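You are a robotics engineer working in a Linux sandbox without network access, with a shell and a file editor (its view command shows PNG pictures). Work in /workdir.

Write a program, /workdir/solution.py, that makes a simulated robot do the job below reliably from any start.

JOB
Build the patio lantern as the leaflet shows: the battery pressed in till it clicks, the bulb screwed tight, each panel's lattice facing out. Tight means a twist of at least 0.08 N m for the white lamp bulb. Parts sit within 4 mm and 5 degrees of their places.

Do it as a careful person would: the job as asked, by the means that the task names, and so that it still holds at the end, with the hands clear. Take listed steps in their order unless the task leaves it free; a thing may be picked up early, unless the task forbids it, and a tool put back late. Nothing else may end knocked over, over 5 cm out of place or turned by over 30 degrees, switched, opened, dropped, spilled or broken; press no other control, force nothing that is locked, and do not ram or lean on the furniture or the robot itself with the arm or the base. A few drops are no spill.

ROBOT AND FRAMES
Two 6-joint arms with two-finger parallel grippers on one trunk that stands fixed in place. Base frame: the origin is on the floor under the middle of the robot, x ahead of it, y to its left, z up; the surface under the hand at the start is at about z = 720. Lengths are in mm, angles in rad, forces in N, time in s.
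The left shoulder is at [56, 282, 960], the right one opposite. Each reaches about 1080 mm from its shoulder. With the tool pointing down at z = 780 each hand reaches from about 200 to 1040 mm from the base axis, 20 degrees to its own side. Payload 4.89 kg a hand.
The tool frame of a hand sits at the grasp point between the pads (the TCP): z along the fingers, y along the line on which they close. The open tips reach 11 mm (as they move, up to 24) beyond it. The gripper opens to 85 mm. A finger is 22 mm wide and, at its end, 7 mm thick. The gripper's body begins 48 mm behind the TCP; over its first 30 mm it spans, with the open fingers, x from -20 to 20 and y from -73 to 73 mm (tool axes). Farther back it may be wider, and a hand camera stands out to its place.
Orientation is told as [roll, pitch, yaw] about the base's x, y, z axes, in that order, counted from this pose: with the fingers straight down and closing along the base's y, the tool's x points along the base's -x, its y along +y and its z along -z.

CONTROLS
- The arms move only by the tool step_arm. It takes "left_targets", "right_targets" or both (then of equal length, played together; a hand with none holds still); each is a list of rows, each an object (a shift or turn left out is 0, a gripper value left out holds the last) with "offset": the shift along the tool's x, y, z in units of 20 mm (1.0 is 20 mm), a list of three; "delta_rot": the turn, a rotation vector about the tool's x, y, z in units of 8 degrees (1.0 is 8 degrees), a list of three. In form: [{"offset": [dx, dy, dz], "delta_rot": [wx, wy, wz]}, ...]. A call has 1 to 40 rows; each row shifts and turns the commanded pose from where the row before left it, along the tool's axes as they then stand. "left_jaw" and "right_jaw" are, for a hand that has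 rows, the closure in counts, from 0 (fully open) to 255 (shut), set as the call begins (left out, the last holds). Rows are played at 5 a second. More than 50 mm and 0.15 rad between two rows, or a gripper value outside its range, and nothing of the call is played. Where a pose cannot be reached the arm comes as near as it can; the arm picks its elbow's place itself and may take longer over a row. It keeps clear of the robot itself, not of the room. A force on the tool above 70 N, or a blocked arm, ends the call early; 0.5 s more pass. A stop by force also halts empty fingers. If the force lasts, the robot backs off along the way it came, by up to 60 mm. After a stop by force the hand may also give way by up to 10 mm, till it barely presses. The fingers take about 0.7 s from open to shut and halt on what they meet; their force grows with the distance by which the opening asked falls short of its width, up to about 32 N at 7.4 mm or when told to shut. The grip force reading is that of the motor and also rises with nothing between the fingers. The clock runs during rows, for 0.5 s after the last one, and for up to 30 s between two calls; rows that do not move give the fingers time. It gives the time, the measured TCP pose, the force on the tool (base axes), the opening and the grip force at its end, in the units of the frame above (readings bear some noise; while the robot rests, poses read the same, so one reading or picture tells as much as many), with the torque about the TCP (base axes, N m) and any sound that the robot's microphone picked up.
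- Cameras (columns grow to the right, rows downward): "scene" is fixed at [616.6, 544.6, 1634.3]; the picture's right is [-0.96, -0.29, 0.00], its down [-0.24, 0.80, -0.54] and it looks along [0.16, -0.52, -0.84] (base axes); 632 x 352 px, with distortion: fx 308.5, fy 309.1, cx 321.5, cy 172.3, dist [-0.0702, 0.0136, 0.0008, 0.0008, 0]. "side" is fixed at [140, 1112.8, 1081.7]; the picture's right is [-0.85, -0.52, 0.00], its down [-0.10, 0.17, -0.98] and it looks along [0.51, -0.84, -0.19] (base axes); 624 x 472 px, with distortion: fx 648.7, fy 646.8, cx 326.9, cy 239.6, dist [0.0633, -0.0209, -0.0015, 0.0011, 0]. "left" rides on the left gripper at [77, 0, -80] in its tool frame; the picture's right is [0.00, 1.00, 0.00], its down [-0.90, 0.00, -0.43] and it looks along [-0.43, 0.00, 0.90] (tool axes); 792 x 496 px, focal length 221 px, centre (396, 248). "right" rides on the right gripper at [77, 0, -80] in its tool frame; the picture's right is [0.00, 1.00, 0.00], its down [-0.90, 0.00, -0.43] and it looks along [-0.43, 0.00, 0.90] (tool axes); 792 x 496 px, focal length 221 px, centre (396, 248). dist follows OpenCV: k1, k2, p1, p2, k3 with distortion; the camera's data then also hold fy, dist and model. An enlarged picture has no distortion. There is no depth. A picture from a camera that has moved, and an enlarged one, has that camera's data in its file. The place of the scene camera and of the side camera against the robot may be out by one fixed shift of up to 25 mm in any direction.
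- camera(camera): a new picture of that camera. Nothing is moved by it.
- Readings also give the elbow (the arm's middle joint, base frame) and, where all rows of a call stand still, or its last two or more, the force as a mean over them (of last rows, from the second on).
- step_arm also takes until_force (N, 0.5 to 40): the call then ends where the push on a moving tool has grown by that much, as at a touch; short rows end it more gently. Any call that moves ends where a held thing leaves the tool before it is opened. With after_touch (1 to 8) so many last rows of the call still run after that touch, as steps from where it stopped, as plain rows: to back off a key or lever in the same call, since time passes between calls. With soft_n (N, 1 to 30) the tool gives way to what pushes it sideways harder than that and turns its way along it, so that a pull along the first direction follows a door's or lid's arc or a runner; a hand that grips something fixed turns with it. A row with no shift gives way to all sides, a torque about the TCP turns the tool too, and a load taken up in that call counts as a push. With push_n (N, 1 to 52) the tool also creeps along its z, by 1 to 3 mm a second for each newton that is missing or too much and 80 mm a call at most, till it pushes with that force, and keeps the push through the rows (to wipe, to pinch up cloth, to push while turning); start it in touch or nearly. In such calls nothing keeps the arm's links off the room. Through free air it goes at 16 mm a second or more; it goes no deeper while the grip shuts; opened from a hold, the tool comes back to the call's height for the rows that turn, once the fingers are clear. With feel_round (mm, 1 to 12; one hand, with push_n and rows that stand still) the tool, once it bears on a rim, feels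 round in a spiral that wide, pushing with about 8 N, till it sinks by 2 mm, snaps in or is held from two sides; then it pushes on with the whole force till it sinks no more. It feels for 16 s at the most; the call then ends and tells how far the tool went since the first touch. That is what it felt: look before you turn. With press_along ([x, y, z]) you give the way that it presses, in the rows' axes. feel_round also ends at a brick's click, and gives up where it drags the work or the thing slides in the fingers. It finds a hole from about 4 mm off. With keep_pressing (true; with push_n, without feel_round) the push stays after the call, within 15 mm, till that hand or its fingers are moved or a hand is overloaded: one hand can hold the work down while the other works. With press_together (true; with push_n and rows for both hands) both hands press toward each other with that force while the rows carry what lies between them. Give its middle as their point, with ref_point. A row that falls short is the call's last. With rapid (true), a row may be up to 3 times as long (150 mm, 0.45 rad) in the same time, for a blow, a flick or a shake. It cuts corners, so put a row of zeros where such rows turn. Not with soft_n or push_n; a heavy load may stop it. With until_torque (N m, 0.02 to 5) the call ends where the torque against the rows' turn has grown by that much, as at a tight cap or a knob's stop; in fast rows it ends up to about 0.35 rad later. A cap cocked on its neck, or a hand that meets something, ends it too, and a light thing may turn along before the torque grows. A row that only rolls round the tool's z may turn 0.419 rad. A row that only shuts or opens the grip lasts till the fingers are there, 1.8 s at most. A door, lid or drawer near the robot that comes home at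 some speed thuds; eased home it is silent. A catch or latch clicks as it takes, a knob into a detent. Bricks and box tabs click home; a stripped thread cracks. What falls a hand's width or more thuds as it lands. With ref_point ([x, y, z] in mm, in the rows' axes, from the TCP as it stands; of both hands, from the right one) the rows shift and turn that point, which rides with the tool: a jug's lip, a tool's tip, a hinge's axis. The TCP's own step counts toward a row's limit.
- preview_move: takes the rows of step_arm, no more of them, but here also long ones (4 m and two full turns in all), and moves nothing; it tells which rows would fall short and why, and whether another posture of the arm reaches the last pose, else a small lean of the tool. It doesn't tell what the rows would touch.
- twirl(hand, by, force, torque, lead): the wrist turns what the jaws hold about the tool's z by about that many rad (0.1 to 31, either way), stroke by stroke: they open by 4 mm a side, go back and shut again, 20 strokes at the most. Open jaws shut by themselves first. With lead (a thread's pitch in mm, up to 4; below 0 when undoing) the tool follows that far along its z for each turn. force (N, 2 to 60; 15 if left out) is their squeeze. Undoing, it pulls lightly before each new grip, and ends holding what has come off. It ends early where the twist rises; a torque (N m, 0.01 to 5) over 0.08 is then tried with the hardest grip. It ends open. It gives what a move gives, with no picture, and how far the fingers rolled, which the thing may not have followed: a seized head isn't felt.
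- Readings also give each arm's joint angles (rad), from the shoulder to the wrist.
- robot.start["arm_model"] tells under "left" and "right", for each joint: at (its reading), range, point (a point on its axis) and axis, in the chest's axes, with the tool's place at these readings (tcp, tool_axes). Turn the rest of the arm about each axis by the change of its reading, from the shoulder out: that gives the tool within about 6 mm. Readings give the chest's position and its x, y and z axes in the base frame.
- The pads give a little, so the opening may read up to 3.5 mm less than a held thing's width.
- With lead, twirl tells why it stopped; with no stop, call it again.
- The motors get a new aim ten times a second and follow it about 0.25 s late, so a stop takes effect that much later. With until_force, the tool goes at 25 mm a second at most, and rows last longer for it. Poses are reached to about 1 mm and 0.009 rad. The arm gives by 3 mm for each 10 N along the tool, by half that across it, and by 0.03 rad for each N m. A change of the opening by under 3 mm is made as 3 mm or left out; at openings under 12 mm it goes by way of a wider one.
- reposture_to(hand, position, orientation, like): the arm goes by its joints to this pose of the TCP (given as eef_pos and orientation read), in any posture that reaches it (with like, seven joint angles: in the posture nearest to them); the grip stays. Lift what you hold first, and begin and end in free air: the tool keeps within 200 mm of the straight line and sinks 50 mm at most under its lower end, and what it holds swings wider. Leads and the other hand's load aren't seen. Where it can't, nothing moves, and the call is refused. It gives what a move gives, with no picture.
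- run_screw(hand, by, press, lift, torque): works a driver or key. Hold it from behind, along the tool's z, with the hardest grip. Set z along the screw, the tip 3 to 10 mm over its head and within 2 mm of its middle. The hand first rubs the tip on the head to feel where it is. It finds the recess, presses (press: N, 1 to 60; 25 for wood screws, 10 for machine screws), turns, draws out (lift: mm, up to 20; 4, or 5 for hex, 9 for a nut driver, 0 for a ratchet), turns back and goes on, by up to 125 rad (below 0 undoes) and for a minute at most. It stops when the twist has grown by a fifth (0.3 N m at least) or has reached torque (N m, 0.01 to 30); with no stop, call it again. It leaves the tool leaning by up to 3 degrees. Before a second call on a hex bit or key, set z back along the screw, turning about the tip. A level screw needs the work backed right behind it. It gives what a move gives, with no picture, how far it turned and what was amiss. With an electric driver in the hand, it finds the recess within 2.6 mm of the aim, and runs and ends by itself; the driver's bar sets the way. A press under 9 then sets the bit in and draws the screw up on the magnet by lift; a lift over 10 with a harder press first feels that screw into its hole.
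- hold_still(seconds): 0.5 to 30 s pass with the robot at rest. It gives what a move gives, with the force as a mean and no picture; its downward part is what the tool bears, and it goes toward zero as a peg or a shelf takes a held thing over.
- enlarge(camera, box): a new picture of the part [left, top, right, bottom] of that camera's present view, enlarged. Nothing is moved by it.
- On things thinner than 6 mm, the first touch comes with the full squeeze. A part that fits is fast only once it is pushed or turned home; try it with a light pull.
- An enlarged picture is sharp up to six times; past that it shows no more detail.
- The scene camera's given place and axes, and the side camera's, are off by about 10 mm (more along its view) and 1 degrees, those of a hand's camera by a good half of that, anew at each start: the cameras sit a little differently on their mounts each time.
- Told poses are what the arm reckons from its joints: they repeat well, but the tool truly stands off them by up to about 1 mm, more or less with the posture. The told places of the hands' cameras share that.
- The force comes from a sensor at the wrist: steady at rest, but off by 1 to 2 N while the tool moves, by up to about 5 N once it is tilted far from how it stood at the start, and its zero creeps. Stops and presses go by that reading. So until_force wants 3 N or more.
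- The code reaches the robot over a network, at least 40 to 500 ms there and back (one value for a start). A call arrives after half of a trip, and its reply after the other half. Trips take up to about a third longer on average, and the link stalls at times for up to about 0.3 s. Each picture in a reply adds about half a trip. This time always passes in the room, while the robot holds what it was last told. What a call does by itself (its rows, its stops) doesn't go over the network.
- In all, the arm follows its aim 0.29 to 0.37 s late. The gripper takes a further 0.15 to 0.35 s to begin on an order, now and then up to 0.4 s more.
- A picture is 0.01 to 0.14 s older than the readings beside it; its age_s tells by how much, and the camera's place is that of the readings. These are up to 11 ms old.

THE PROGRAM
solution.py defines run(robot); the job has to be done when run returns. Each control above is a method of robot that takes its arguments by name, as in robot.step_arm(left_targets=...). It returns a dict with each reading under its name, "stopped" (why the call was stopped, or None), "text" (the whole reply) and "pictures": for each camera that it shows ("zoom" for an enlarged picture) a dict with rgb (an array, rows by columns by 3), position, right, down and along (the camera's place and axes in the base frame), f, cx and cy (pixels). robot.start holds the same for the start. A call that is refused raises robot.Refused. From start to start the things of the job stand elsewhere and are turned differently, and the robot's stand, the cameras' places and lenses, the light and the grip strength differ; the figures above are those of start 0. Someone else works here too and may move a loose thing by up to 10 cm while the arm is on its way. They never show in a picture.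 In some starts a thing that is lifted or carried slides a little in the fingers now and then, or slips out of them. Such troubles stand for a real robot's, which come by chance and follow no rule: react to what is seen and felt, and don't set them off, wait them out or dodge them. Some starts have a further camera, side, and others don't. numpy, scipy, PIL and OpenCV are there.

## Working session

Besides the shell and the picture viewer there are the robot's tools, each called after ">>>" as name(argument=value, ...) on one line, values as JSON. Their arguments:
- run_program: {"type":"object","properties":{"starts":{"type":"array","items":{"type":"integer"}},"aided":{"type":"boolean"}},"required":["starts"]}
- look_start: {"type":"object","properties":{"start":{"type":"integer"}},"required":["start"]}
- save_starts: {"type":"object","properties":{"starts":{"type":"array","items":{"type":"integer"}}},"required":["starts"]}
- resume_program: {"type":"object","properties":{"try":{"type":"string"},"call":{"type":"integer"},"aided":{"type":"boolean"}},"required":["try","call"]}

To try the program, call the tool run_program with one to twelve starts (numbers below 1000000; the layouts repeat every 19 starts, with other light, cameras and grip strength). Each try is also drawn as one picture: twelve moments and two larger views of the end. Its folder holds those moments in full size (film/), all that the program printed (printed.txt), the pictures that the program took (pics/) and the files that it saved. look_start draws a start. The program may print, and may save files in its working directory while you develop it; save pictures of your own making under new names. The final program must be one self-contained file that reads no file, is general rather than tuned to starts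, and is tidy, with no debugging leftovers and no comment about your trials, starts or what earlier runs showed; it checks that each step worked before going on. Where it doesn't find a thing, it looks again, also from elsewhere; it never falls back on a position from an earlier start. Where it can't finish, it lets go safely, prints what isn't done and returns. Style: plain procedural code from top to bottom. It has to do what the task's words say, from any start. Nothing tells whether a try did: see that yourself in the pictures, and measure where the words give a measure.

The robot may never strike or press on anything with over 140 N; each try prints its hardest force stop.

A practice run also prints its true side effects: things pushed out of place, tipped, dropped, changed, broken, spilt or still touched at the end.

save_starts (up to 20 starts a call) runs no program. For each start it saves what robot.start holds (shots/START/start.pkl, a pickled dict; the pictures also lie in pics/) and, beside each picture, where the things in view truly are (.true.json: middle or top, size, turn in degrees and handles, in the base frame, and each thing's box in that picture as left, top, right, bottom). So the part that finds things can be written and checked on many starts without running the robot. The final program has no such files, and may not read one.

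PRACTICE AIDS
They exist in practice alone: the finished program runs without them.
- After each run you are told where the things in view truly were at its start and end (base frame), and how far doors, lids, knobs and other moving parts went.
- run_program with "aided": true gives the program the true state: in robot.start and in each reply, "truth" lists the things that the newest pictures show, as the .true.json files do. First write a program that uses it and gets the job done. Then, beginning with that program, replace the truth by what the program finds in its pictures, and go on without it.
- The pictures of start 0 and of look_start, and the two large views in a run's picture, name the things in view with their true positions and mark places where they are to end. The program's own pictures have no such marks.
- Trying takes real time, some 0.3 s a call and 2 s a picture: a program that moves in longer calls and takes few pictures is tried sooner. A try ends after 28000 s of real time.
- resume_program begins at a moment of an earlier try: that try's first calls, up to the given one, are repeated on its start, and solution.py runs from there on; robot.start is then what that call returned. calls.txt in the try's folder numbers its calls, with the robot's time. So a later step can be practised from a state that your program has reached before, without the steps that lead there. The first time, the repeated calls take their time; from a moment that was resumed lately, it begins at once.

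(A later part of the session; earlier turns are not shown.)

```bash
cd /workdir && cat build.sh && wc -l src/*.py && cat src/p1_model.py
```

```text
#!/bin/sh
# dev build (with logging) or final build: ./build.sh [final]
cd /workdir
cat src/p1_model.py src/p2_motion.py src/p3_vision.py src/p3b_looking.py src/p4_steps.py > solution.py
[ "$1" = final ] || cat dev/log.py >> solution.py
[ "$1" = drops ] && cat dev/drops.txt dev/drop.py >> solution.py
python3 -c "import ast;ast.parse(open('solution.py').read())"
   358 src/p1_model.py
   198 src/p2_motion.py
   288 src/p3_vision.py
   514 src/p3b_looking.py
   808 src/p4_steps.py
  2166 total
"""Builds the patio lantern: base, battery, bulb, four posts, four panels, roof.

Lengths are in mm and poses are 4 x 4 matrices in the robot's base frame. A part's own frame has its
origin in the middle of its foot and z pointing up, as the part stands in the finished lantern.
"""
from itertools import chain
from types import SimpleNamespace

import cv2
import numpy as np
from numpy.linalg import inv, norm
from scipy.optimize import least_squares
from scipy.spatial import ConvexHull
from scipy.spatial.transform import Rotation


class Setback(Exception):
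    """A step did not work out and has to be tried afresh."""


# ---------------------------------------------------------------- poses

def frame(at=(0, 0, 0), x=0.0, y=0.0, z=0.0):
    """The pose at a point, turned about x, then y, then z by so many degrees."""
    pose = np.eye(4)
    pose[:3, :3] = Rotation.from_euler('xyz', [x, y, z], degrees=True).as_matrix()
    pose[:3, 3] = at
    return pose


def pointing(at, yaw=0.0, lean=0.0):
    """A tool pose with the fingers down; a positive lean lowers the camera's side."""
    return frame(at, y=180 - lean, z=yaw)


def screw(change):
    """The pose made of a shift and a rotation vector."""
    pose = np.eye(4)
    pose[:3, :3] = cv2.Rodrigues(np.array(change[3:6], float))[0]
    pose[:3, 3] = change[:3]
    return pose


def shifted(pose, by):
    pose = pose.copy()
    pose[..., :3, 3] += by
    return pose


def raised(pose, by):
    return shifted(pose, (0, 0, by))


def placed(pose, points):
    """Points given in a pose's frame, seen from outside it."""
    return points @ np.swapaxes(pose[..., :3, :3], -1, -2) + pose[..., None, :3, 3]


def apart(a, b):
    """Distance and angle in degrees between two poses."""
    return norm(a[:3, 3] - b[:3, 3]), np.degrees(Rotation.from_matrix(a[:3, :3].T @ b[:3, :3]).magnitude())


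def heading(pose):
    return np.degrees(np.arctan2(pose[1, 0], pose[0, 0]))


def grid(*ranges):
    return np.stack(np.meshgrid(*ranges, indexing='ij'), -1).reshape(-1, len(ranges))


def steps(reach, step):
    return np.arange(-reach, reach + step / 2, step)


def line(start, end, step):
    """Poses on the straight way from one pose to another, both included."""
    turn = Rotation.from_matrix(start[:3, :3].T @ end[:3, :3]).as_rotvec()
    way = end[:3, 3] - start[:3, 3]
    count = max(1, int(np.ceil(max(norm(way) / step, norm(turn) / 0.1))))
    return np.array([shifted(start @ screw(np.r_[0, 0, 0, turn * t]), way * t) for t in np.linspace(0, 1, count + 1)])


# ---------------------------------------------------------------- the kit

TABLE = 720.0
UP = np.array([0, 0, 1.0])
QUARTERS = (0, 90, 180, 270)

# Each kind of thing as boxes: middle, half size.
SOLIDS = {
    'base': [((0, 0, 6), (82, 82, 6)), ((0, 0, 21), (78, 78, 9)), ((0, 12, 33), (14, 14, 3)), ((0, 12, 41), (4, 4, 6))],
    'battery': [((0, 0, 18), (29.7, 10.6, 17.7))],
    'bulb': [((0, 0, 37), (18, 18, 37))],
    'post': [((0, 0, 78), (10, 10, 78))],
    'panel': [((0, 0, 69.5), (51.5, 2.15, 69.5))],
    'roof': [((0, 0, 6), (76, 76, 6)), ((0, 0, 14), (82.7, 82.7, 2)), ((0, 0, 21), (42, 42, 4)),
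             ((0, 0, 40), (11.7, 11.7, 16))],
    'post holder': [((0, 0, 17.5), (34.6, 125, 17.5))],
    'panel holder': [((0, 0, 13.2), (66.2, 120.4, 13.2))],
    'leaflet': [((2, 0, 153), (2, 210, 153)), ((135, 0, 153), (130, 208, 2))],
}

# The slots of the holders, how the parts lean in them, and their seats on the base. A panel's lattice faces its -y.
SLOTS = {
    'post': [frame((0, y, 10)) for y in (-93, -31, 31, 93)],
    'panel': [frame((0, y, 8)) for y in (-90, -30, 30, 90)],
}
LEAN = {'post': frame(), 'panel': frame((0, -0.8, 0), x=3)}
SEATS = {
    'battery': [frame((0, -32, 14))],
    'bulb': [frame((0, 12, 36))],
    'post': [frame(z=turn) @ frame((58, 58, 14)) for turn in QUARTERS],
    'panel': [frame(z=turn) @ frame((0, -58, 30)) for turn in QUARTERS],
    'roof': [frame((0, 0, 159))],
}
# How far above its seat a part first meets the lantern, and the turns about z that leave it the same.
DEPTH = {'battery': 16, 'bulb': 11, 'post': 16, 'panel': 140, 'roof': 10}
TURNS = {'battery': (0, 180), 'bulb': range(0, 360, 30), 'post': QUARTERS, 'panel': (0,), 'roof': QUARTERS}


def outline(kind):
    """Points along the edges of a thing's boxes."""
    points = []
    for middle, half in SOLIDS[kind]:
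        ticks = grid(*[np.linspace(-1, 1, int(h / 9) + 2) for h in half])
        points.append(middle + ticks[(abs(ticks) == 1).sum(1) >= 2] * half)
    return np.vstack(points)


def add_thing(cell, kind, pose, on=None):
    """Notes a thing. It is 'on' a holder, the base or a hand, on nothing if it rests loose, or 'lost'."""
    cell.things.append(SimpleNamespace(kind=kind, pose=pose, on=on, tries=0, alarms=0, fast=kind not in ('battery', 'bulb')))


def all_of(cell, kind):
    return [thing for thing in cell.things if thing.kind == kind]


def the(cell, kind):
    return all_of(cell, kind)[0]


def riders(cell, thing):
    return [other for other in cell.things if other.on is thing]


def relocate(cell, thing, pose):
    """Notes a thing's new pose; what stands in it goes along."""
    for rider in riders(cell, thing):
        rider.pose = pose @ inv(thing.pose) @ rider.pose
    thing.pose = pose


def besides(cell, thing):
    """All else that is known to rest on the table."""
    return [other for other in cell.things if other is not thing and other.on not in ('lost', *SIDE)
            and (other.on is None or other.on.on is None)]


def free_seats(cell, thing, host, seats):
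    taken = [other.pose for other in besides(cell, thing) if other.kind == thing.kind]
    return [seat for seat in seats if all(apart(host.pose @ seat, pose)[0] > 15 for pose in taken)]


def upright(thing):
    return thing.pose[2, 2] > 0.9


def centre_of(kind):
    return np.array(SOLIDS[kind][0][0], float)


def middle_of(thing):
    return placed(thing.pose, centre_of(thing.kind)[None])[0]


def upended(kind, pose):
    """A thing's pose with top and foot changed round."""
    return pose @ frame(2 * centre_of(kind), y=180)


def squared(pose, own, wanted):
    """A pose turned the shortest way that makes one direction run along another."""
    axis = np.cross(own, wanted)
    turn = axis / max(norm(axis), 1e-9) * np.arctan2(norm(axis), own @ wanted)
    return frame(pose[:3, 3]) @ screw(np.r_[0, 0, 0, turn]) @ frame(-pose[:3, 3]) @ pose


def nearest_axis(thing, direction):
    """Of a thing's six axis directions, the one nearest to a direction."""
    axes = np.vstack([thing.pose[:3, :3].T, -thing.pose[:3, :3].T])
    return axes[np.argmax(axes @ direction)]


def attitude_of(thing):
    """A thing's pose when laid flat on its lowest side, counted from the point on the ground under its middle."""
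    pose = squared(thing.pose, nearest_axis(thing, UP), UP)
    middle = placed(pose, centre_of(thing.kind)[None])[0]
    return shifted(pose, (-middle[0], -middle[1], -placed(pose, outline(thing.kind))[:, 2].min()))


def gaps(points, things):
    """Each point's distance from the nearest of these things."""
    nearest = np.full(points.shape[:-1], 1000.0)
    for thing in things:
        local = (points - thing.pose[:3, 3]) @ thing.pose[:3, :3]
        for middle, half in SOLIDS[thing.kind]:
            nearest = np.minimum(nearest, norm(np.maximum(abs(local - middle) - half, 0), axis=-1))
    return nearest


def free_run(solids, starts, ends):
    """How much of each straight way, as a share, is covered before it runs into a box; a solid is a pose and boxes."""
    share = np.ones(len(starts))
    for pose, boxes in solids:
        start, way = (starts - pose[:3, 3]) @ pose[:3, :3], (ends - starts) @ pose[:3, :3] + 1e-9
        for middle, half in boxes:
            a, b = [(middle - start + side * (np.array(half) - 0.3)) / way for side in (-1, 1)]
            entry = np.maximum(np.minimum(a, b).max(1), 0)
            share = np.where(entry < np.maximum(a, b).min(1), np.minimum(share, entry), share)
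    return share


def inside_table(cell, points):
    """How far each point lies inside the table's edge."""
    return -(points[..., :2] @ cell.table[:, :2].T + cell.table[:, 2]).max(-1)


def heights(cell, spots, things):
    """The height of the topmost surface at each spot."""
    floor = np.c_[spots[:, :2], np.zeros(len(spots))]
    tops = 1500 * (1 - free_run([(thing.pose, SOLIDS[thing.kind]) for thing in things], floor + 1500 * UP, floor))
    return np.maximum(tops, TABLE * (inside_table(cell, spots) > 0))


# ---------------------------------------------------------------- the arms

SIDE = {'left': 1.0, 'right': -1.0}
OTHER = {'left': 'right', 'right': 'left'}
SHOULDER = np.array([60.0, 420.0, 960.0])
TRUNK = np.array([200.0, 480.0, 1080.0])
UPPER_ARM, FOREARM, WRIST_ASIDE, WRIST_AHEAD, TOOL_LENGTH = 425.0, 392.0, 134.0, 100.0, 242.0
JOINT_LOW = np.array([-2.9, -1.55, 0.25, -1.05, 0.35, -2.98])
JOINT_HIGH = np.array([2.9, 1.9, 2.65, 4.6, 2.8, 2.98])
MOUNT = frame((77, 0, -80), y=-25.5) @ frame(z=90)  # the hand's camera in the tool's frame

# Balls (x, y, z, radius) round the gripper's body, its camera and the wrist, in the tool's frame.
HAND_BALLS = np.array([
    (0, 0, -68, 24), (0, 42, -88, 26), (0, -42, -88, 26), (0, 0, -108, 40), (0, 0, -150, 42), (0, 0, -195, 42),
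    (0, 0, -242, 45), (0, 0, -275, 42), (50, 0, -110, 24), (82, 0, -91, 32)], float)


def turned(vectors, axis, angles):
    """Each vector turned about a coordinate axis by its own angle."""
    i, j = (axis + 1) % 3, (axis + 2) % 3
    result = vectors.copy()
    result[:, i] = np.cos(angles) * vectors[:, i] - np.sin(angles) * vectors[:, j]
    result[:, j] = np.sin(angles) * vectors[:, i] + np.cos(angles) * vectors[:, j]
    return result


def joints_for(hand, tools):
    """Joint angles for a stack of tool poses; NaN where the arm cannot get there."""
    mirror = np.array([1, SIDE[hand], 1])
    x, z = tools[:, :3, 0] * mirror, tools[:, :3, 2] * mirror
    wrist = tools[:, :3, 3] * mirror - TOOL_LENGTH * z - SHOULDER
    with np.errstate(invalid='ignore'):
        out = np.sqrt(wrist[:, 0] ** 2 + wrist[:, 1] ** 2 - WRIST_ASIDE ** 2)
        swing = np.arctan2(wrist[:, 1], wrist[:, 0]) + np.arctan2(WRIST_ASIDE, out)
        x, z = turned(x, 2, -swing), turned(z, 2, -swing)
        bend, pitch = np.arccos(-z[:, 1]), np.arctan2(-z[:, 0], -z[:, 2])
        ahead, up = out - WRIST_AHEAD * np.cos(pitch), wrist[:, 2] + WRIST_AHEAD * np.sin(pitch)
        elbow = np.arccos((ahead ** 2 + up ** 2 - UPPER_ARM ** 2 - FOREARM ** 2) / (2 * UPPER_ARM * FOREARM))
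    lift = np.arctan2(ahead, up) - np.arctan2(FOREARM * np.sin(elbow), UPPER_ARM + FOREARM * np.cos(elbow))
    x = turned(turned(x, 1, -pitch), 0, -bend)
    joints = np.c_[-swing, lift, elbow, lift + elbow - pitch, bend, np.arctan2(x[:, 2], -x[:, 0])]
    joints[np.isnan(elbow)] = np.nan
    return joints


def reachable(hand, tools, spare=0.0):
    """Which poses lie inside the joints' ranges, with that many rad to spare."""
    joints = joints_for(hand, tools)
    return np.all((joints > JOINT_LOW + spare) & (joints < JOINT_HIGH - spare), 1)


def arm_points(hand, joints):
    """Elbow, end of the forearm and the two wrist joints for a stack of joint angles."""
    slope, pitch, none = joints[:, 1] + joints[:, 2], joints[:, 1] + joints[:, 2] - joints[:, 3], 0 * joints[:, 0]
    elbow = UPPER_ARM * np.c_[np.sin(joints[:, 1]), none, np.cos(joints[:, 1])]
    end = elbow + FOREARM * np.c_[np.sin(slope), none, np.cos(slope)]
    inner = end - (0, WRIST_ASIDE, 0)
    outer = inner + WRIST_AHEAD * np.c_[np.cos(pitch), none, -np.sin(pitch)]
    return [(turned(point, 2, -joints[:, 0]) + SHOULDER) * (1, SIDE[hand], 1) for point in (elbow, end, inner, outer)]


def tools_for(hand, joints):
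    """Tool poses for a stack of joint angles."""
    axes = []
    for axis in ((-1.0, 0, 0), (0, -1.0, 0)):
        axis = turned(turned(np.tile(axis, (len(joints), 1)), 1, joints[:, 5]), 0, joints[:, 4])
        axis = turned(turned(axis, 1, joints[:, 1] + joints[:, 2] - joints[:, 3]), 2, -joints[:, 0])
        axes.append(axis * (1, SIDE[hand], 1))
    x, z = axes
    tools = np.tile(np.eye(4), (len(joints), 1, 1))
    tools[:, :3] = np.stack([x, np.cross(z, x), z, arm_points(hand, joints)[3] + TOOL_LENGTH * z], -1)
    return tools


def tip_reach(opening):
    """How far the finger tips reach beyond the TCP."""
    return 24.3 - 57 * (1 - np.sqrt(1 - (opening / 114 - 0.104) ** 2))


def finger_balls(opening):
    tip, half = tip_reach(opening), opening / 2
    links = [(x, half + 3.5, tip - 3.5, 3.5) for x in (-7.5, 7.5)] + [(x, half + 5, tip - 15, 7) for x in (-5, 5)]
    links += [(0, half + 7, tip - 32, 13), (0, 0.6 * half + 26, tip - 68, 22)]
    return np.array([(x, side * y, z, radius) for x, y, z, radius in links for side in (1, -1)])


def arm_balls(hand, tools, opening):
    """Middles and radii of balls that cover the arm at each tool pose; the first ten are the fingers."""
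    elbow, end, inner, outer = arm_points(hand, joints_for(hand, tools))
    links = [elbow + (end - elbow) * t for t in np.linspace(0, 1, 6)]
    links += [end + (inner - end) * t for t in (-0.2, 0.5, 1)] + [inner + (outer - inner) * t for t in (-0.25, 0.5)]
    own = np.vstack([finger_balls(opening), HAND_BALLS])
    middles = np.concatenate([placed(tools, own[:, :3]), np.stack(links, 1)], 1)
    return middles, np.r_[own[:, 3], 65, np.full(len(links) - 1, 46)]


def between_arms(hand, tools, other_tool):
    """The gap between the two arms for each pose of one hand."""
    middles, radii = arm_balls(hand, tools, 85)
    others, other_radii = arm_balls(OTHER[hand], other_tool[None], 85)
    return (norm(middles[:, :, None] - others[0], axis=-1) - radii[:, None] - other_radii).min((1, 2))


def room(cell, hand, tools, opening, ignore=(), load=None, other_arm=True):
    """The least gap, at each tool pose, between the arm with its load and all else; negative out of reach."""
    least = np.full(len(tools), -100.0)
    fine = reachable(hand, tools, -0.03)
    if not fine.any():
        return least
    things = [thing for thing in cell.things if thing.on != hand and not any(thing is x for x in ignore)]
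    middles, radii = arm_balls(hand, tools[fine], opening)
    beside, above = gaps(middles, things) - radii, middles[..., 2] - radii - TABLE
    beside[:, 10:] -= 3
    above[:, :10] *= 20  # the fingers may come closer to things than the rest may, and much closer to the table
    gap = np.minimum(beside, np.maximum(above, -inside_table(cell, middles) - radii)).min(1)
    gap = np.minimum(gap, (norm(np.maximum(abs(middles) - TRUNK, 0), axis=-1) - radii).min(1))
    if load is not None:
        gap = np.minimum(gap, gaps(placed(tools[fine], load), things).min(1))
    if other_arm:
        gap = np.minimum(gap, between_arms(hand, tools[fine], cell.aim[OTHER[hand]]) - 30)
    least[fine] = gap
    return least
```

```bash
cd /workdir && cat src/p2_motion.py
```

```text
# ---------------------------------------------------------------- moving

STILL = {'offset': [0, 0, 0]}
HIGHWAY = TABLE + 204
HOVER = 34
PARKING = {hand: pointing((470, 540 * side, TABLE + 360), -45 * side, 20) for hand, side in SIDE.items()}


def tool_pose(cell, hand):
    return frame(cell.reading[hand + '_eef_pos'], *np.degrees(cell.reading[hand + '_orientation'])) @ frame(y=180)


def opening_of(cell, hand):
    return cell.reading[hand + '_opening']


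def held_by(cell, hand):
    return next((thing for thing in cell.things if thing.on == hand), None)


def overhang(thing):
    """How far beyond the TCP a held thing has its middle."""
    return placed(inv(thing.grip), centre_of(thing.kind)[None])[0, 2]


def take_reading(cell, reply):
    cell.reading = reply
    cell.clicked |= 'snap' in reply['text'].partition('heard')[2]
    for hand in SIDE:
        thing = held_by(cell, hand)
        if thing:
            relocate(cell, thing, tool_pose(cell, hand) @ inv(thing.grip))
    return reply


def rebase(cell, hand):
    """Counts further moves from where the hand is measured to be."""
    cell.aim[hand] = tool_pose(cell, hand)


def play(cell, hand, rows, opening=None, **options):
    """Plays rows of any number, and tells whether they all ran."""
    if opening is not None:
        options[hand + '_jaw'], cell.shut[hand] = int(round(255 * (1 - opening / 85))), opening == 0
    for first in range(0, len(rows), 40):
        reply = take_reading(cell, cell.robot.step_arm(**{hand + '_targets': rows[first:first + 40]}, **options))
        cut_short = bool(reply['stopped']) or 'out of reach' in reply['text']
        if cut_short or 'push_n' in options:
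            rebase(cell, hand)
        thing = held_by(cell, hand)
        if thing and opening_of(cell, hand) < thing.width - 2.5:
            thing.on = 'lost'
            relocate(cell, thing, raised(thing.pose, TABLE - placed(thing.pose, outline(thing.kind))[:, 2].min()))
            raise Setback(f'the {thing.kind} slipped out of the fingers')
        if cut_short:
            return False
    return True


def follow(cell, hand, path, opening=None, rest=0, **options):
    """Moves along poses that begin at the hand's present aim, and tells whether nothing stopped it."""
    steps = inv(path[:-1]) @ path[1:]
    turns = Rotation.from_matrix(steps[:, :3, :3]).as_rotvec() / np.radians(8)
    rows = [{'offset': (step[:3, 3] / 20).tolist(), 'delta_rot': turn.tolist()} for step, turn in zip(steps, turns)]
    cell.aim[hand] = path[-1]
    return play(cell, hand, rows + [STILL] * rest, opening, **options)


def set_jaws(cell, hand, opening):
    play(cell, hand, [STILL] * 2, opening)


def glide(cell, hand, goal, step=25.0, **options):
    return follow(cell, hand, line(cell.aim[hand], goal, step), **options)


def steer(cell, hand, thing, pose, step, **options):
    """Moves a held thing in a straight line to a pose, and tells whether nothing stopped it."""
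    return glide(cell, hand, pose @ inv(thing.pose) @ cell.aim[hand], step, **options)


def settle(cell, hand):
    """Makes up for what the hand, in free air, stands off its aim."""
    goal = cell.aim[hand]
    for _ in range(2):
        distance, angle = apart(tool_pose(cell, hand), goal)
        if distance > 1.5 or angle > 0.5:
            rebase(cell, hand)
            glide(cell, hand, goal, 10, rest=1)


def go(cell, hand, goal, step=25.0):
    """Moves in a straight line through free air."""
    if not glide(cell, hand, goal, step, rest=1):
        raise Setback(f'the {hand} hand was stopped on its way')
    settle(cell, hand)


def ascent(hand, tool, height):
    """The way up to a height, drawn in toward the shoulder where the arm's reach asks for it."""
    inward = SHOULDER * (1, SIDE[hand], 1) - tool[:3, 3]
    inward[2] = 0
    pulls = np.arange(0, 200, 4.0)[:, None] * inward / norm(inward)
    path = [tool]
    for rise in np.arange(12, height - tool[2, 3] + 12, 12.0):
        choices = shifted(np.tile(raised(tool, rise), (len(pulls), 1, 1)), pulls)
        path.append(choices[np.argmax(reachable(hand, choices, -0.01))])


def route(cell, hand, start, goal, opening, load=None, ignore=(), other_arm=True):
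    """A clear way up, across and down again as three stacks of poses, or None."""
    hanging = np.vstack([(0, 0, 24)] + ([load] if load is not None else []))
    lowest = max(pose[2, 3] - placed(pose, hanging)[:, 2].min() for pose in (start, goal))
    ends = room(cell, hand, np.array([start, goal]), opening, ignore, load, other_arm)
    for extra in (0, 35, 70, 120, 180) if reachable(hand, goal[None], -0.03)[0] else ():
        height = max(HIGHWAY + lowest, min(start[2, 3], goal[2, 3])) + extra
        up, down = ascent(hand, start, height), ascent(hand, goal, height)[::-1]
        first, last = joints_for(hand, np.array([up[-1], down[0]]))
        if np.isnan(first + last).any():
            continue
        count = int(max(abs(last - first).max() / 0.04, apart(up[-1], down[0])[0] / 12)) + 2
        across = tools_for(hand, np.linspace(first, last, count))
        needed = (min(12, ends[0] - 2), min(15, ends.min() + 5), min(12, ends[1] - 2))
        legs = (up, across, down)
        if all(room(cell, hand, leg, opening, ignore, load, other_arm).min() >= gap for leg, gap in zip(legs, needed)):
            return legs
    return None


def load_of(kind, grip):
    """A held thing's outline in the tool's frame."""
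    return placed(inv(grip), outline(kind))


def thinned(path):
    """As few of a path's poses as the length of a row allows."""
    kept = [path[0]]
    for pose, following in zip(path[1:], path[2:]):
        distance, angle = apart(kept[-1], following)
        if distance > 38 or angle > 7:
            kept.append(pose)
    return np.vstack([path[:1]] + [line(a, b, 45)[1:] for a, b in zip(kept, kept[1:] + [path[-1]])])


def travel(cell, hand, goal, opening=None):
    """Takes the hand over everything on the table to a pose in free air."""
    thing, other = held_by(cell, hand), OTHER[hand]
    load = load_of(thing.kind, thing.grip) if thing else None
    width = max(opening_of(cell, hand), opening or 0)
    if hand == cell.watcher:
        cell.watcher = None
    legs = route(cell, hand, cell.aim[hand], goal, width, load)
    crowded = other == cell.watcher and not between_arms(hand, goal[None], cell.aim[other])[0] > 70
    if (legs is None or crowded) and goal is not PARKING[hand]:
        park(cell, other)
        legs = route(cell, hand, cell.aim[hand], goal, width, load)
    if legs is None:
        raise Setback(f'there is no clear way for the {hand} hand')
    for leg, options in zip(legs, ({}, {'opening': opening, 'rest': 1}, {'rest': 2, 'until_force': 15})):
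        if len(leg) > 1 and not follow(cell, hand, thinned(leg), **options):
            raise Setback(f'the {hand} hand was stopped on its way')
    settle(cell, hand)


def park(cell, hand):
    if apart(cell.aim[hand], PARKING[hand])[0] > 20:
        travel(cell, hand, PARKING[hand])


def take_hand(cell, hand):
    """Makes this the working hand and gets the other out of its way."""
    cell.hand = hand
    if cell.watcher != OTHER[hand]:
        park(cell, OTHER[hand])


def post_watcher(cell, host, depth):
    """Has the idle hand look at a thing across its corner, clear of the working arm on its way down so far."""
    hand, working = OTHER[cell.hand], cell.aim[cell.hand]
    bearings, distances = grid(np.arange(40, 166, 5.0) * SIDE[hand], (340, 410, 500, 620)).T
    tools = np.array([frame(host.pose[:3, 3], z=bearing) @ pointing((distance, 0, 410), 180, 35 + distance / 20)
                      for bearing, distance in zip(bearings, distances)])
    subject = np.vstack([placed(thing.pose, outline(thing.kind)) for thing in (host, held_by(cell, cell.hand) or host)])
    solids = [(thing.pose, SOLIDS[thing.kind]) for thing in besides(cell, host) if thing.on is not host]
    hidden = np.array([np.mean(free_run(solids, subject, eye) < 1) for eye in (tools @ MOUNT)[:, :3, 3]])
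    costs = abs((bearings - heading(host.pose)) % 90 - 45) + 0.1 * distances + 100 * hidden
    costs += 0.15 * np.minimum(norm(tools[:, :3, 3] - cell.aim[hand][:3, 3], axis=1), 80)
    costs += 0.5 * np.maximum(200 - tools[:, 1, 3] * SIDE[hand], 0) + np.maximum(70 - abs(bearings), 0)
    fine = reachable(hand, tools, 0.15) & (room(cell, hand, tools, 85) > 50)
    fine &= between_arms(hand, tools, raised(working, -depth)) > 80
    for i in np.argsort(costs):
        if fine[i] and route(cell, hand, cell.aim[hand], tools[i], 85):
            if apart(cell.aim[hand], tools[i])[0] > 20:
                travel(cell, hand, tools[i])
            cell.watcher = hand
            return
```

```bash
cd /workdir && sed -n 1,420p src/p4_steps.py
```

```text
# ---------------------------------------------------------------- taking and leaving things

def make_grip(pose, width, cost, spare=24, back=UP):
    """A way to hold a thing, in its own frame.

    The open hand comes from the direction 'back' to the pose 'entry', shuts, goes to the pose 'shut', and then
    has the thing at 'pose'. The three differ only where the hand has to tip the thing up.
    """
    return SimpleNamespace(pose=pose, entry=pose, shut=pose, back=back, width=width, cost=cost, opening=min(width + spare, 84))


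def by_the_tips(at, yaw, lean, width):
    """The tool pose whose finger tips, shut on that width, reach down to a point."""
    return pointing(np.add(at, (0, 0, 11 * abs(np.sin(np.radians(lean))))), yaw, lean) @ frame((0, 0, -tip_reach(width)))


def top_grips(kind):
    """Ways to take an upright thing from above."""
    if kind == 'base':
        return [make_grip(by_the_tips((0, 12, 30.5), yaw, lean, 40), 40, abs(lean), 18)
                for yaw in range(0, 360, 15) for lean in (0, 8, 16, 24)]
    height, width, yaws, leans = {
        'battery': (44, 22, (0, 180), (0, 10, -10)),
        'bulb': (59, 36, range(0, 360, 30), (0,)),
        'post': (146, 20, QUARTERS, steps(40, 10)),
        'panel': (134, 4.3, (0, 180), steps(40, 8)),
        'roof': (58, 24, QUARTERS, steps(20, 10))}[kind]
    return [make_grip(pointing((0, 0, height), yaw, lean), width, abs(lean)) for yaw in yaws for lean in leans]


def side_grips(thing, leans, turns):
    """Ways to take a lying thing from above; without a turn, a positive lean points the fingers toward its foot."""
    axes, half = thing.pose[:3, :3], np.array(SOLIDS[thing.kind][0][1])
    axis = axes[:, 2] if abs(axes[2, 2]) < 0.95 else axes[:, 1]
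    deepest = min(15, half @ abs(nearest_axis(thing, UP) @ axes) - 2.5)
    places = (0, 28, -28, 55, -55, 70, -70) if thing.kind == 'post' else (0,)
    grips = []
    for turn, lean, along, sink in grid(turns, leans, places, (deepest, 3)):
        yaw = np.degrees(np.arctan2(axis[1], axis[0])) + 180 + turn
        across = frame(z=yaw)[:3, 1]
        closing = across if thing.kind == 'bulb' else nearest_axis(thing, across)
        width = 2 * half[np.argmax(abs(closing @ axes))]
        if width < 76:
            slope = np.degrees(np.arcsin(axis[2])) * np.cos(np.radians(turn))
            spot = squared(frame(middle_of(thing) + along * axis, y=slope, z=yaw), across, closing)
            cost = abs(lean - leans[0]) + 40 * (width > 65) + 0.01 * along ** 2 + 2 * (deepest - sink)
            grips.append(make_grip(inv(thing.pose) @ spot @ by_the_tips(-sink * UP, 0, lean, width), width, cost, back=axes[2]))
    return grips


def askew_grips(cell, thing, grips):
    """These grips come at askew, so that the closing jaws swing a lying thing round where there is room for that."""
    others, rim, askew = besides(cell, thing), placed(thing.pose, outline(thing.kind)) + 3 * UP, []
    for grip in grips:
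        tips = (thing.pose @ grip.pose @ frame((0, 0, tip_reach(grip.width))))[:3, 3]
        for swing in (25, -25, 45, -45):
            turn = frame(tips, z=swing) @ frame(-tips)
            if grip.width < 30 and gaps(placed(turn, rim), others).min() > 1:
                askew.append(make_grip(grip.pose, grip.width, grip.cost + 30 + abs(swing), 22 + abs(swing) // 2, grip.back))
                askew[-1].entry = askew[-1].shut = inv(thing.pose) @ turn @ thing.pose @ grip.pose
    return askew


def face_grips(panel):
    """Ways to take a fallen panel by its faces, at an edge of its upper half that stands free."""
    half, grips = np.array(SOLIDS['panel'][0][1]), []
    for slant, aside, yaw in grid(steps(90, 22.5), (0, 30, -30), (0, 180)):
        sideways, _, back = frame(y=slant)[:3, :3].T
        to_edge = min((half[k] - aside * sideways[k] * np.sign(back[k])) / max(abs(back[k]), 1e-6) for k in (0, 2))
        pose = frame(centre_of('panel') + aside * sideways + to_edge * back, y=slant) @ pointing((0, 0, 4), yaw)
        length = ((pose[:3, 3] - outline('panel')) @ back).max()
        for skew, spare in ((0, 24), (0, 10), (15, 24), (28, 24)):
            grip = make_grip(pose, 4.3, 0.1 * abs(slant) + 0.1 * abs(aside) + 0.5 * skew + 0.5 * (24 - spare), spare, back)
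            grip.entry = pose @ frame((0, 0, 14), x=skew * np.sign((panel.pose @ pose)[2, 1])) @ frame((0, 0, -14))
            grip.shut = shifted(grip.entry, pose[:3, 3] - grip.entry[:3, 3] - length * (back + grip.entry[:3, 2]))
            if (panel.pose[2, :3] @ back > -0.1) and (not skew or abs(panel.pose[2, 1]) > 0.7):
                grips.append(grip)
    return grips


def approach(thing, grip, by):
    """The open hand's pose so far short of a grip."""
    return thing.pose @ shifted(grip.entry, by * grip.back)


def plumb(pose):
    """The pose of a part that leans in its slot, set straight."""
    return squared(pose @ frame((0, 0, 9)), pose[:3, 2], UP) @ frame((0, 0, -9))


def lifted(thing, tool, by):
    """The tool's pose when it has drawn a thing up; one that stands is set straight on the way."""
    return raised(plumb(thing.pose) @ inv(thing.pose) @ tool if upright(thing) else tool, by)


def strain(hand, tools):
    """A cost that grows with a stretched arm, a far rolled wrist and a reach across to the other side."""
    joints = joints_for(hand, tools)
    across = np.maximum(-SIDE[hand] * tools[:, 1, 3], 0)
    return 60 * np.maximum(0.55 - joints[:, 2], 0) + 1.5 * joints[:, 5] ** 2 + 0.08 * across


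def access(cell, hand, thing, grips):
    """The room that the open hand has at each of these grips, on the way there and on lifting."""
    least = np.zeros(len(grips))
    for opening in {grip.opening for grip in grips}:
        some = [i for i, grip in enumerate(grips) if grip.opening == opening]
        tools = np.array([[approach(thing, grips[i], by) for by in (0, 25, 50)]
                          + [lifted(thing, thing.pose @ grips[i].shut, 50)] for i in some]).reshape(-1, 4, 4)
        gap = np.where(reachable(hand, tools), room(cell, hand, tools, opening, (thing,), other_arm=False), -100)
        own = (gaps(placed(tools[::4], HAND_BALLS[:, :3]), [thing]) - HAND_BALLS[:, 3]).min(1)
        least[some] = np.where(own > 0, gap.reshape(-1, 4).min(1), -100)
    return least


def landings(cell, hand, thing, grip, goal):
    """The cost of each of a goal's poses for a thing held like this; infinite where it cannot be done."""
    tools = goal.poses @ grip.pose
    gap = room(cell, hand, tools, grip.opening, (thing, goal.on), other_arm=False)
    fine, easy = [(gap > least) & reachable(hand, tools, spare) & reachable(hand, raised(tools, goal.hover + 5), spare)
                  for least, spare in ((4, 0), (8, 0.05))]
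    return np.where(fine, goal.costs + strain(hand, raised(tools, goal.hover)) + 40 * ~easy, np.inf)


def plan_move(cell, thing, grips, goal):
    """The hand and grip with which a thing is best taken to a goal, or None."""
    picks, choices = [], []
    for hand in SIDE:
        for grip, gap in zip(grips, access(cell, hand, thing, grips)):
            if gap > 4:
                above = lifted(thing, thing.pose @ grip.shut, 50)
                cost = grip.cost + strain(hand, above[None])[0] + max(20 - gap, 0) + 4 * (hand != cell.hand)
                picks.append((cost, hand, grip, above))
    for cost, hand, grip, above in sorted(picks, key=lambda pick: pick[0]):
        if len(choices) < 60 and len(goal.poses):
            costs = cost + landings(cell, hand, thing, grip, goal)
            choices += [(costs[i], hand, grip, above, goal.poses[i]) for i in np.argsort(costs)[:3] if costs[i] < np.inf]
    for _, hand, grip, above, target in sorted(choices, key=lambda choice: choice[0])[:30]:
        end = raised(target @ grip.pose, goal.hover)
        if (route(cell, hand, cell.aim[hand], approach(thing, grip, 50), grip.opening, other_arm=False)
                and route(cell, hand, above, end, grip.width, load_of(thing.kind, grip.pose), (thing,), other_arm=False)):
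            return hand, grip
    return None


def reach_for(cell, hand, thing, grip):
    """Brings the open hand up to a thing, looking till the thing is seen to lie right in front of it."""
    take_hand(cell, hand)
    travel(cell, hand, approach(thing, grip, 50), grip.opening)
    if thing.kind == 'panel' and thing.on is None and abs(thing.pose[2, :3] @ grip.back) < 0.8:
        return  # from the side, a panel shows too little of itself
    for _ in range(3):
        expected = thing.pose
        look_at(cell, hand, thing)
        go(cell, hand, approach(thing, grip, 35))
        if apart(expected, thing.pose)[0] < 2:
            return
    raise Setback(f'the {thing.kind} does not keep still')


def close_on(cell, hand, thing, grip):
    set_jaws(cell, hand, 0)
    for _ in range(3):
        if apart(tool_pose(cell, hand), thing.pose @ grip.shut)[0] > 10:
            glide(cell, hand, thing.pose @ grip.shut, 4, rest=2)
    if abs(opening_of(cell, hand) - grip.width + 0.5) > 2.5:
        thing.on = 'lost'
        raise Setback(f'the fingers missed the {thing.kind}')
    thing.on, thing.width = hand, opening_of(cell, hand)
    thing.grip = grip.pose @ inv(thing.pose @ grip.shut) @ tool_pose(cell, hand)
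    thing.first_overhang = overhang(thing)
    take_reading(cell, cell.reading)


def take_hold(cell, hand, thing, grip):
    reach_for(cell, hand, thing, grip)
    glide(cell, hand, approach(thing, grip, 0), 5, until_force=8)
    if apart(tool_pose(cell, hand), approach(thing, grip, 0))[0] > 3:
        glide(cell, hand, approach(thing, grip, 50), 8)
        thing.on = 'lost'
        raise Setback(f'the fingers met something on the way to the {thing.kind}')
    close_on(cell, hand, thing, grip)


def stand_back(cell, hand, thing, stood):
    """Lowers a lifted thing to where it stood, and tells whether it got there; if not, it is lifted again."""
    steer(cell, hand, thing, raised(stood, thing.pose[2, 3] - stood[2, 3]), 2, until_force=4)
    glide(cell, hand, raised(cell.aim[hand], -55), 2, until_force=4)
    if thing.kind == 'post' and thing.pose[2, 3] > stood[2, 3] + 6:
        play(cell, hand, [STILL] * 2, push_n=8, feel_round=4)
    if thing.pose[2, 3] > stood[2, 3] + 6:
        go(cell, hand, raised(cell.aim[hand], 25), 10)
        return False
    return True


def pick_up(cell, hand, thing, grip):
    """Takes and lifts a thing; one that slides to the finger tips is stood back and taken afresh."""
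    host = thing.on
    for may_retake in (upright(thing), False):
        take_hold(cell, hand, thing, grip)
        stood = plumb(thing.pose)
        go(cell, hand, lifted(thing, cell.aim[hand], 50), 10)
        if not (may_retake and hangs_loose(cell, hand, thing) and stand_back(cell, hand, thing, stood)):
            return
        let_go(cell, hand, host)
        thing.pose = stood


def carry(cell, hand, thing, goal):
    """Takes a held thing to just above the best of a goal's poses and returns that one's index."""
    grip = make_grip(thing.grip, opening_of(cell, hand), 0)
    costs, load = landings(cell, hand, thing, grip, goal), load_of(thing.kind, thing.grip)
    for i in np.argsort(costs)[:8]:
        end = raised(goal.poses[i] @ thing.grip, goal.hover)
        if np.isfinite(costs[i]) and route(cell, hand, cell.aim[hand], end, grip.width, load, other_arm=False):
            travel(cell, hand, end)
            return i
    raise Setback(f'there is no clear way for the {thing.kind}')


def let_go(cell, hand, on=None):
    """Opens the hand and draws it up clear of what it held."""
    thing = held_by(cell, hand)
    if thing:
        thing.on = on
    set_jaws(cell, hand, min(opening_of(cell, hand) + 22, 85))
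    go(cell, hand, raised(tool_pose(cell, hand), 45), 12)


def free_spots(cell, thing, radius):
    """Places on the table with room for a thing of that radius, and what speaks against each."""
    spots = grid(np.arange(460, 900, 30.0), steps(540, 30.0), [TABLE + 5])
    gap = gaps(spots, [other for other in cell.things if other is not thing] + cell.reserved) - radius
    edge = inside_table(cell, spots) - radius
    costs = 0.25 * np.maximum(100 - gap, 0) + 0.15 * np.maximum(120 - edge, 0) + 0.02 * norm(spots - thing.pose[:3, 3], axis=1)
    costs += 0.05 * np.maximum(norm(spots[:, :2], axis=1) - 700, 0)
    order = [i for i in np.argsort(costs) if gap[i] > 25 and edge[i] > 15][:120]
    return spots[order] - (0, 0, 5), costs[order]


def footprint(thing):
    return {'roof': 75, 'post': 80, 'panel': 88}.get(thing.kind, 38)


def table_goal(cell, thing, attitude, radius):
    """The free places on the table for a thing in that attitude, turned any way."""
    spots, costs = free_spots(cell, thing, radius)
    turns = np.array([frame(z=yaw) @ attitude for yaw in range(0, 360, 30)])
    poses = shifted(np.tile(turns, (len(spots), 1, 1)), np.repeat(spots, len(turns), 0))
    rims = placed(poses, outline(thing.kind))
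    gap = gaps(rims, [other for other in cell.things if other is not thing] + cell.reserved).min(1, initial=1000)
    costs = np.repeat(costs, len(turns)) + np.maximum(45 - gap, 0) + np.maximum(15 - inside_table(cell, rims).min(1), 0)
    return SimpleNamespace(poses=poses[gap > 14], costs=costs[gap > 14], hover=HOVER, on=None)


def set_down(cell, hand, thing, goal):
    target = goal.poses[carry(cell, hand, thing, goal)]
    look_at_load(cell, hand, thing)
    go(cell, hand, raised(target, 8) @ thing.grip, 6)
    if glide(cell, hand, raised(target, -15) @ thing.grip, 1.5, until_force=4):
        raise Setback(f'the {thing.kind} did not meet the table')
    rested = shifted(target, (*(thing.pose[:2, 3] - target[:2, 3]), 0))
    let_go(cell, hand)
    relocate(cell, thing, rested)
    look_at(cell, hand, thing)


def transfer(cell, thing, grips, goal):
    """Moves a thing to a place on the table or in its holder, and tells whether there was a way to do it."""
    plan = plan_move(cell, thing, grips, goal)
    if plan:
        pick_up(cell, plan[0], thing, plan[1])
        (stow if goal.on else set_down)(cell, plan[0], thing, goal)
    return bool(plan)


def stand_up(cell, thing):
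    """Stands a lying thing on its foot, first laying it down elsewhere if that can't be done from where it is."""
    for _ in range(3):
        grips = side_grips(thing, (30, 22), (0,))
        if thing.pose[2, 2] > -0.95 and transfer(cell, thing, grips, table_goal(cell, thing, frame(), 35)):
            return
        attitude = attitude_of(thing) if abs(thing.pose[2, 2]) < 0.7 else RESTING[thing.kind][0][0]
        goal = table_goal(cell, thing, attitude, footprint(thing))
        handy = side_grips(SimpleNamespace(kind=thing.kind, pose=attitude), (30,), (0,))[0]
        tools = goal.poses @ handy.pose
        fine = [reachable(hand, tools, 0.2) & (room(cell, hand, tools, handy.opening, (thing,), other_arm=False) > 15)
                for hand in SIDE]
        goal.costs = np.where(np.any(fine, 0), goal.costs, np.inf)
        grips = side_grips(thing, (0, 12, -12, 24, -24, 36, -36, -48), QUARTERS)
        if not (transfer(cell, thing, grips, goal) or transfer(cell, thing, askew_grips(cell, thing, grips), goal)):
            break
    raise Setback(f'the {thing.kind} could not be stood up')


def holder_goal(cell, thing):
    holder = the(cell, thing.kind + ' holder')
    slots = [slot @ frame(z=turn) for slot in SLOTS[thing.kind] for turn in (0, 180)]
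    return seat_goal(thing.kind, holder, free_seats(cell, thing, holder, slots))


def stow(cell, hand, thing, goal):
    """Stands a held post or panel in its holder."""
    seat = insert(cell, hand, thing, goal)
    let_go(cell, hand, goal.on)
    thing.pose = goal.on.pose @ seat


def slides_to_edge(cell, panel):
    """The poses in which a panel juts out farthest when slid straight onto, or over, the top that it rests on."""
    others, middle, rim = besides(cell, panel), middle_of(panel), placed(panel.pose, outline('panel'))
    tops = heights(cell, rim, others)
    level = max(tops[tops < rim[:, 2] + 5], default=TABLE)
    laid = shifted(attitude_of(panel), middle * (1, 1, 0) + level * UP)
    footing, found = middle + circle(18, 0, count=12)[:, :3], []
    for bearing in range(0, 360, 15) if level < TABLE + 40 else ():
        ways = np.arange(0, 520, 4.0)[:, None] * frame(z=bearing)[:3, 0]
        clear = np.minimum.accumulate(gaps(placed(laid, outline('panel')) + ways[:, None] + 6 * UP, others).min(1) > 2)
        under = heights(cell, (footing + ways[:, None]).reshape(-1, 3), others).reshape(len(ways), -1)
        borne = (abs(under - level) < 2).all(1)
        brinks = np.flatnonzero(np.diff(borne))[:2 - borne[0]]
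        found += [ways[i] for i in brinks + ~borne[brinks] if i > 2 and clear[i]]
    return [shifted(laid, way) for way in sorted(found, key=norm)]


def slides_into_open(cell, panel):
    """The poses on the open table to which a panel can be slid straight: with a free way on to the front, and without."""
    others, middle, rim = besides(cell, panel), middle_of(panel), placed(panel.pose, outline('panel'))
    reaches, found = np.arange(12, 520, 4.0)[:, None], []
    for bearing in range(0, 360, 15):
        ways = reaches * frame(z=bearing)[:3, 0]
        clear = np.minimum.accumulate(gaps(rim + ways[:, None] + 6 * UP, others).min(1) > 2)
        for way in ways[clear][7::5]:
            pose = shifted(attitude_of(panel), (middle + way) * (1, 1, 0) + TABLE * UP)
            points = placed(pose, outline('panel'))
            gap = min(gaps(points, others).min(), inside_table(cell, points).min() + 20)
            blocked = gaps(points - reaches[::5, None] * (1, 0, 0), others).min() < 10
            if gap > 20:
                found.append((0.4 * norm(way) + 0.2 * pose[0, 3] - min(gap, 70), blocked, pose))
    found.sort(key=lambda entry: entry[0])
    return [[pose for _, blocked, pose in found if blocked == which][:40] for which in (False, True)]


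def plan_slide(cell, panel, end):
    """The hand, and its first and last pose, for sliding a panel to a pose under the finger tips; or None."""
    start, way = middle_of(panel), placed(end, centre_of('panel')[None])[0] - middle_of(panel)
    choices = []
    for hand in SIDE:
        for yaw, lean in grid(range(0, 360, 30), (0, 14, -14, 28, -28)):
            first = by_the_tips(start + 2 * UP, yaw, lean, 56)
            last = shifted(first, way * (1, 1, 0))
            tools = np.vstack([raised(line(first, last, 20), 8 + max(way[2], 0)), raised(np.array([first, last]), 70)])
            gap = room(cell, hand, tools, 56, (panel,), other_arm=False).min() if reachable(hand, tools).all() else 0
            if gap > 5:
                crooked = abs(lean) + 40 * abs(first[:3, 1] @ panel.pose[:3, 1]) + 5 * abs(first[:3, 1] @ way) / norm(way)
                choices.append((strain(hand, tools).max() + max(25 - gap, 0) + crooked, hand, first, last))
    return min(choices, key=lambda choice: choice[0])[1:] if choices else None


def slide(cell, panel, hand, first, last, end):
    """Slides a lying panel along under the tips of the spread fingers."""
    take_hand(cell, hand)
    travel(cell, hand, raised(first, 60), 56)
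    look_at(cell, hand, panel)
    go(cell, hand, raised(first, 15), 10)
    panel.on = 'lost'
    if glide(cell, hand, raised(first, -8), 2, until_force=4) or abs(tool_pose(cell, hand)[2, 3] - first[2, 3]) > 7:
        raise Setback('the fingers did not land on the panel')
    play(cell, hand, [STILL] * 3, push_n=7)
    glide(cell, hand, shifted(cell.aim[hand], last[:3, 3] - first[:3, 3]), 6 if apart(panel.pose, end)[1] < 3 else 3, push_n=7)
    panel.pose = end
    go(cell, hand, raised(cell.aim[hand], 70), 12)
    panel.on = None
    look_at(cell, hand, panel, 30, 21)


def fit_to_stow(cell, panel, pose):
    """That pose of a panel, or the upended one, from which it could be taken to its holder; or None."""
    noted, found = panel.pose, None
    for candidate in (pose, upended('panel', pose)):
        panel.pose = candidate
        if found is None and plan_move(cell, panel, face_grips(panel), holder_goal(cell, panel)):
            found = candidate
    panel.pose = noted
    return found


def slide_on(cell, panel):
    """Slides a lying panel to where it can be taken, else into the open, else up onto what it leans on; or fails to."""
    brinks, (free, hemmed_in) = slides_to_edge(cell, panel), slides_into_open(cell, panel)
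    uphill = [end for end in brinks if apart(panel.pose, end)[1] > 3]
    for end in chain((end for end in brinks if fit_to_stow(cell, panel, end) is not None), free, uphill, hemmed_in):
        plan = plan_slide(cell, panel, end)
        if plan:
            slide(cell, panel, *plan, end)
            return True
    return False


def recover_panel(cell, panel):
    """Gets a fallen panel back into its holder, sliding it till an edge juts out that can be taken by its faces."""
    for _ in range(5):
        pose = fit_to_stow(cell, panel, panel.pose)
        if pose is not None:
            panel.pose = pose
            transfer(cell, panel, face_grips(panel), holder_goal(cell, panel))
            return
        if abs(panel.pose[2, 1]) < 0.75 or not slide_on(cell, panel):
            break
    raise Setback('the panel cannot be got hold of')


# ---------------------------------------------------------------- the base

def workable(cell, site, spare):
    """Whether the hands get at every seat of a base that stands at this pose."""
    for kind in ('panel', 'post', 'roof', 'bulb', 'battery'):
        grips = np.array([grip.pose for grip in top_grips(kind) if grip.cost <= 20])
```

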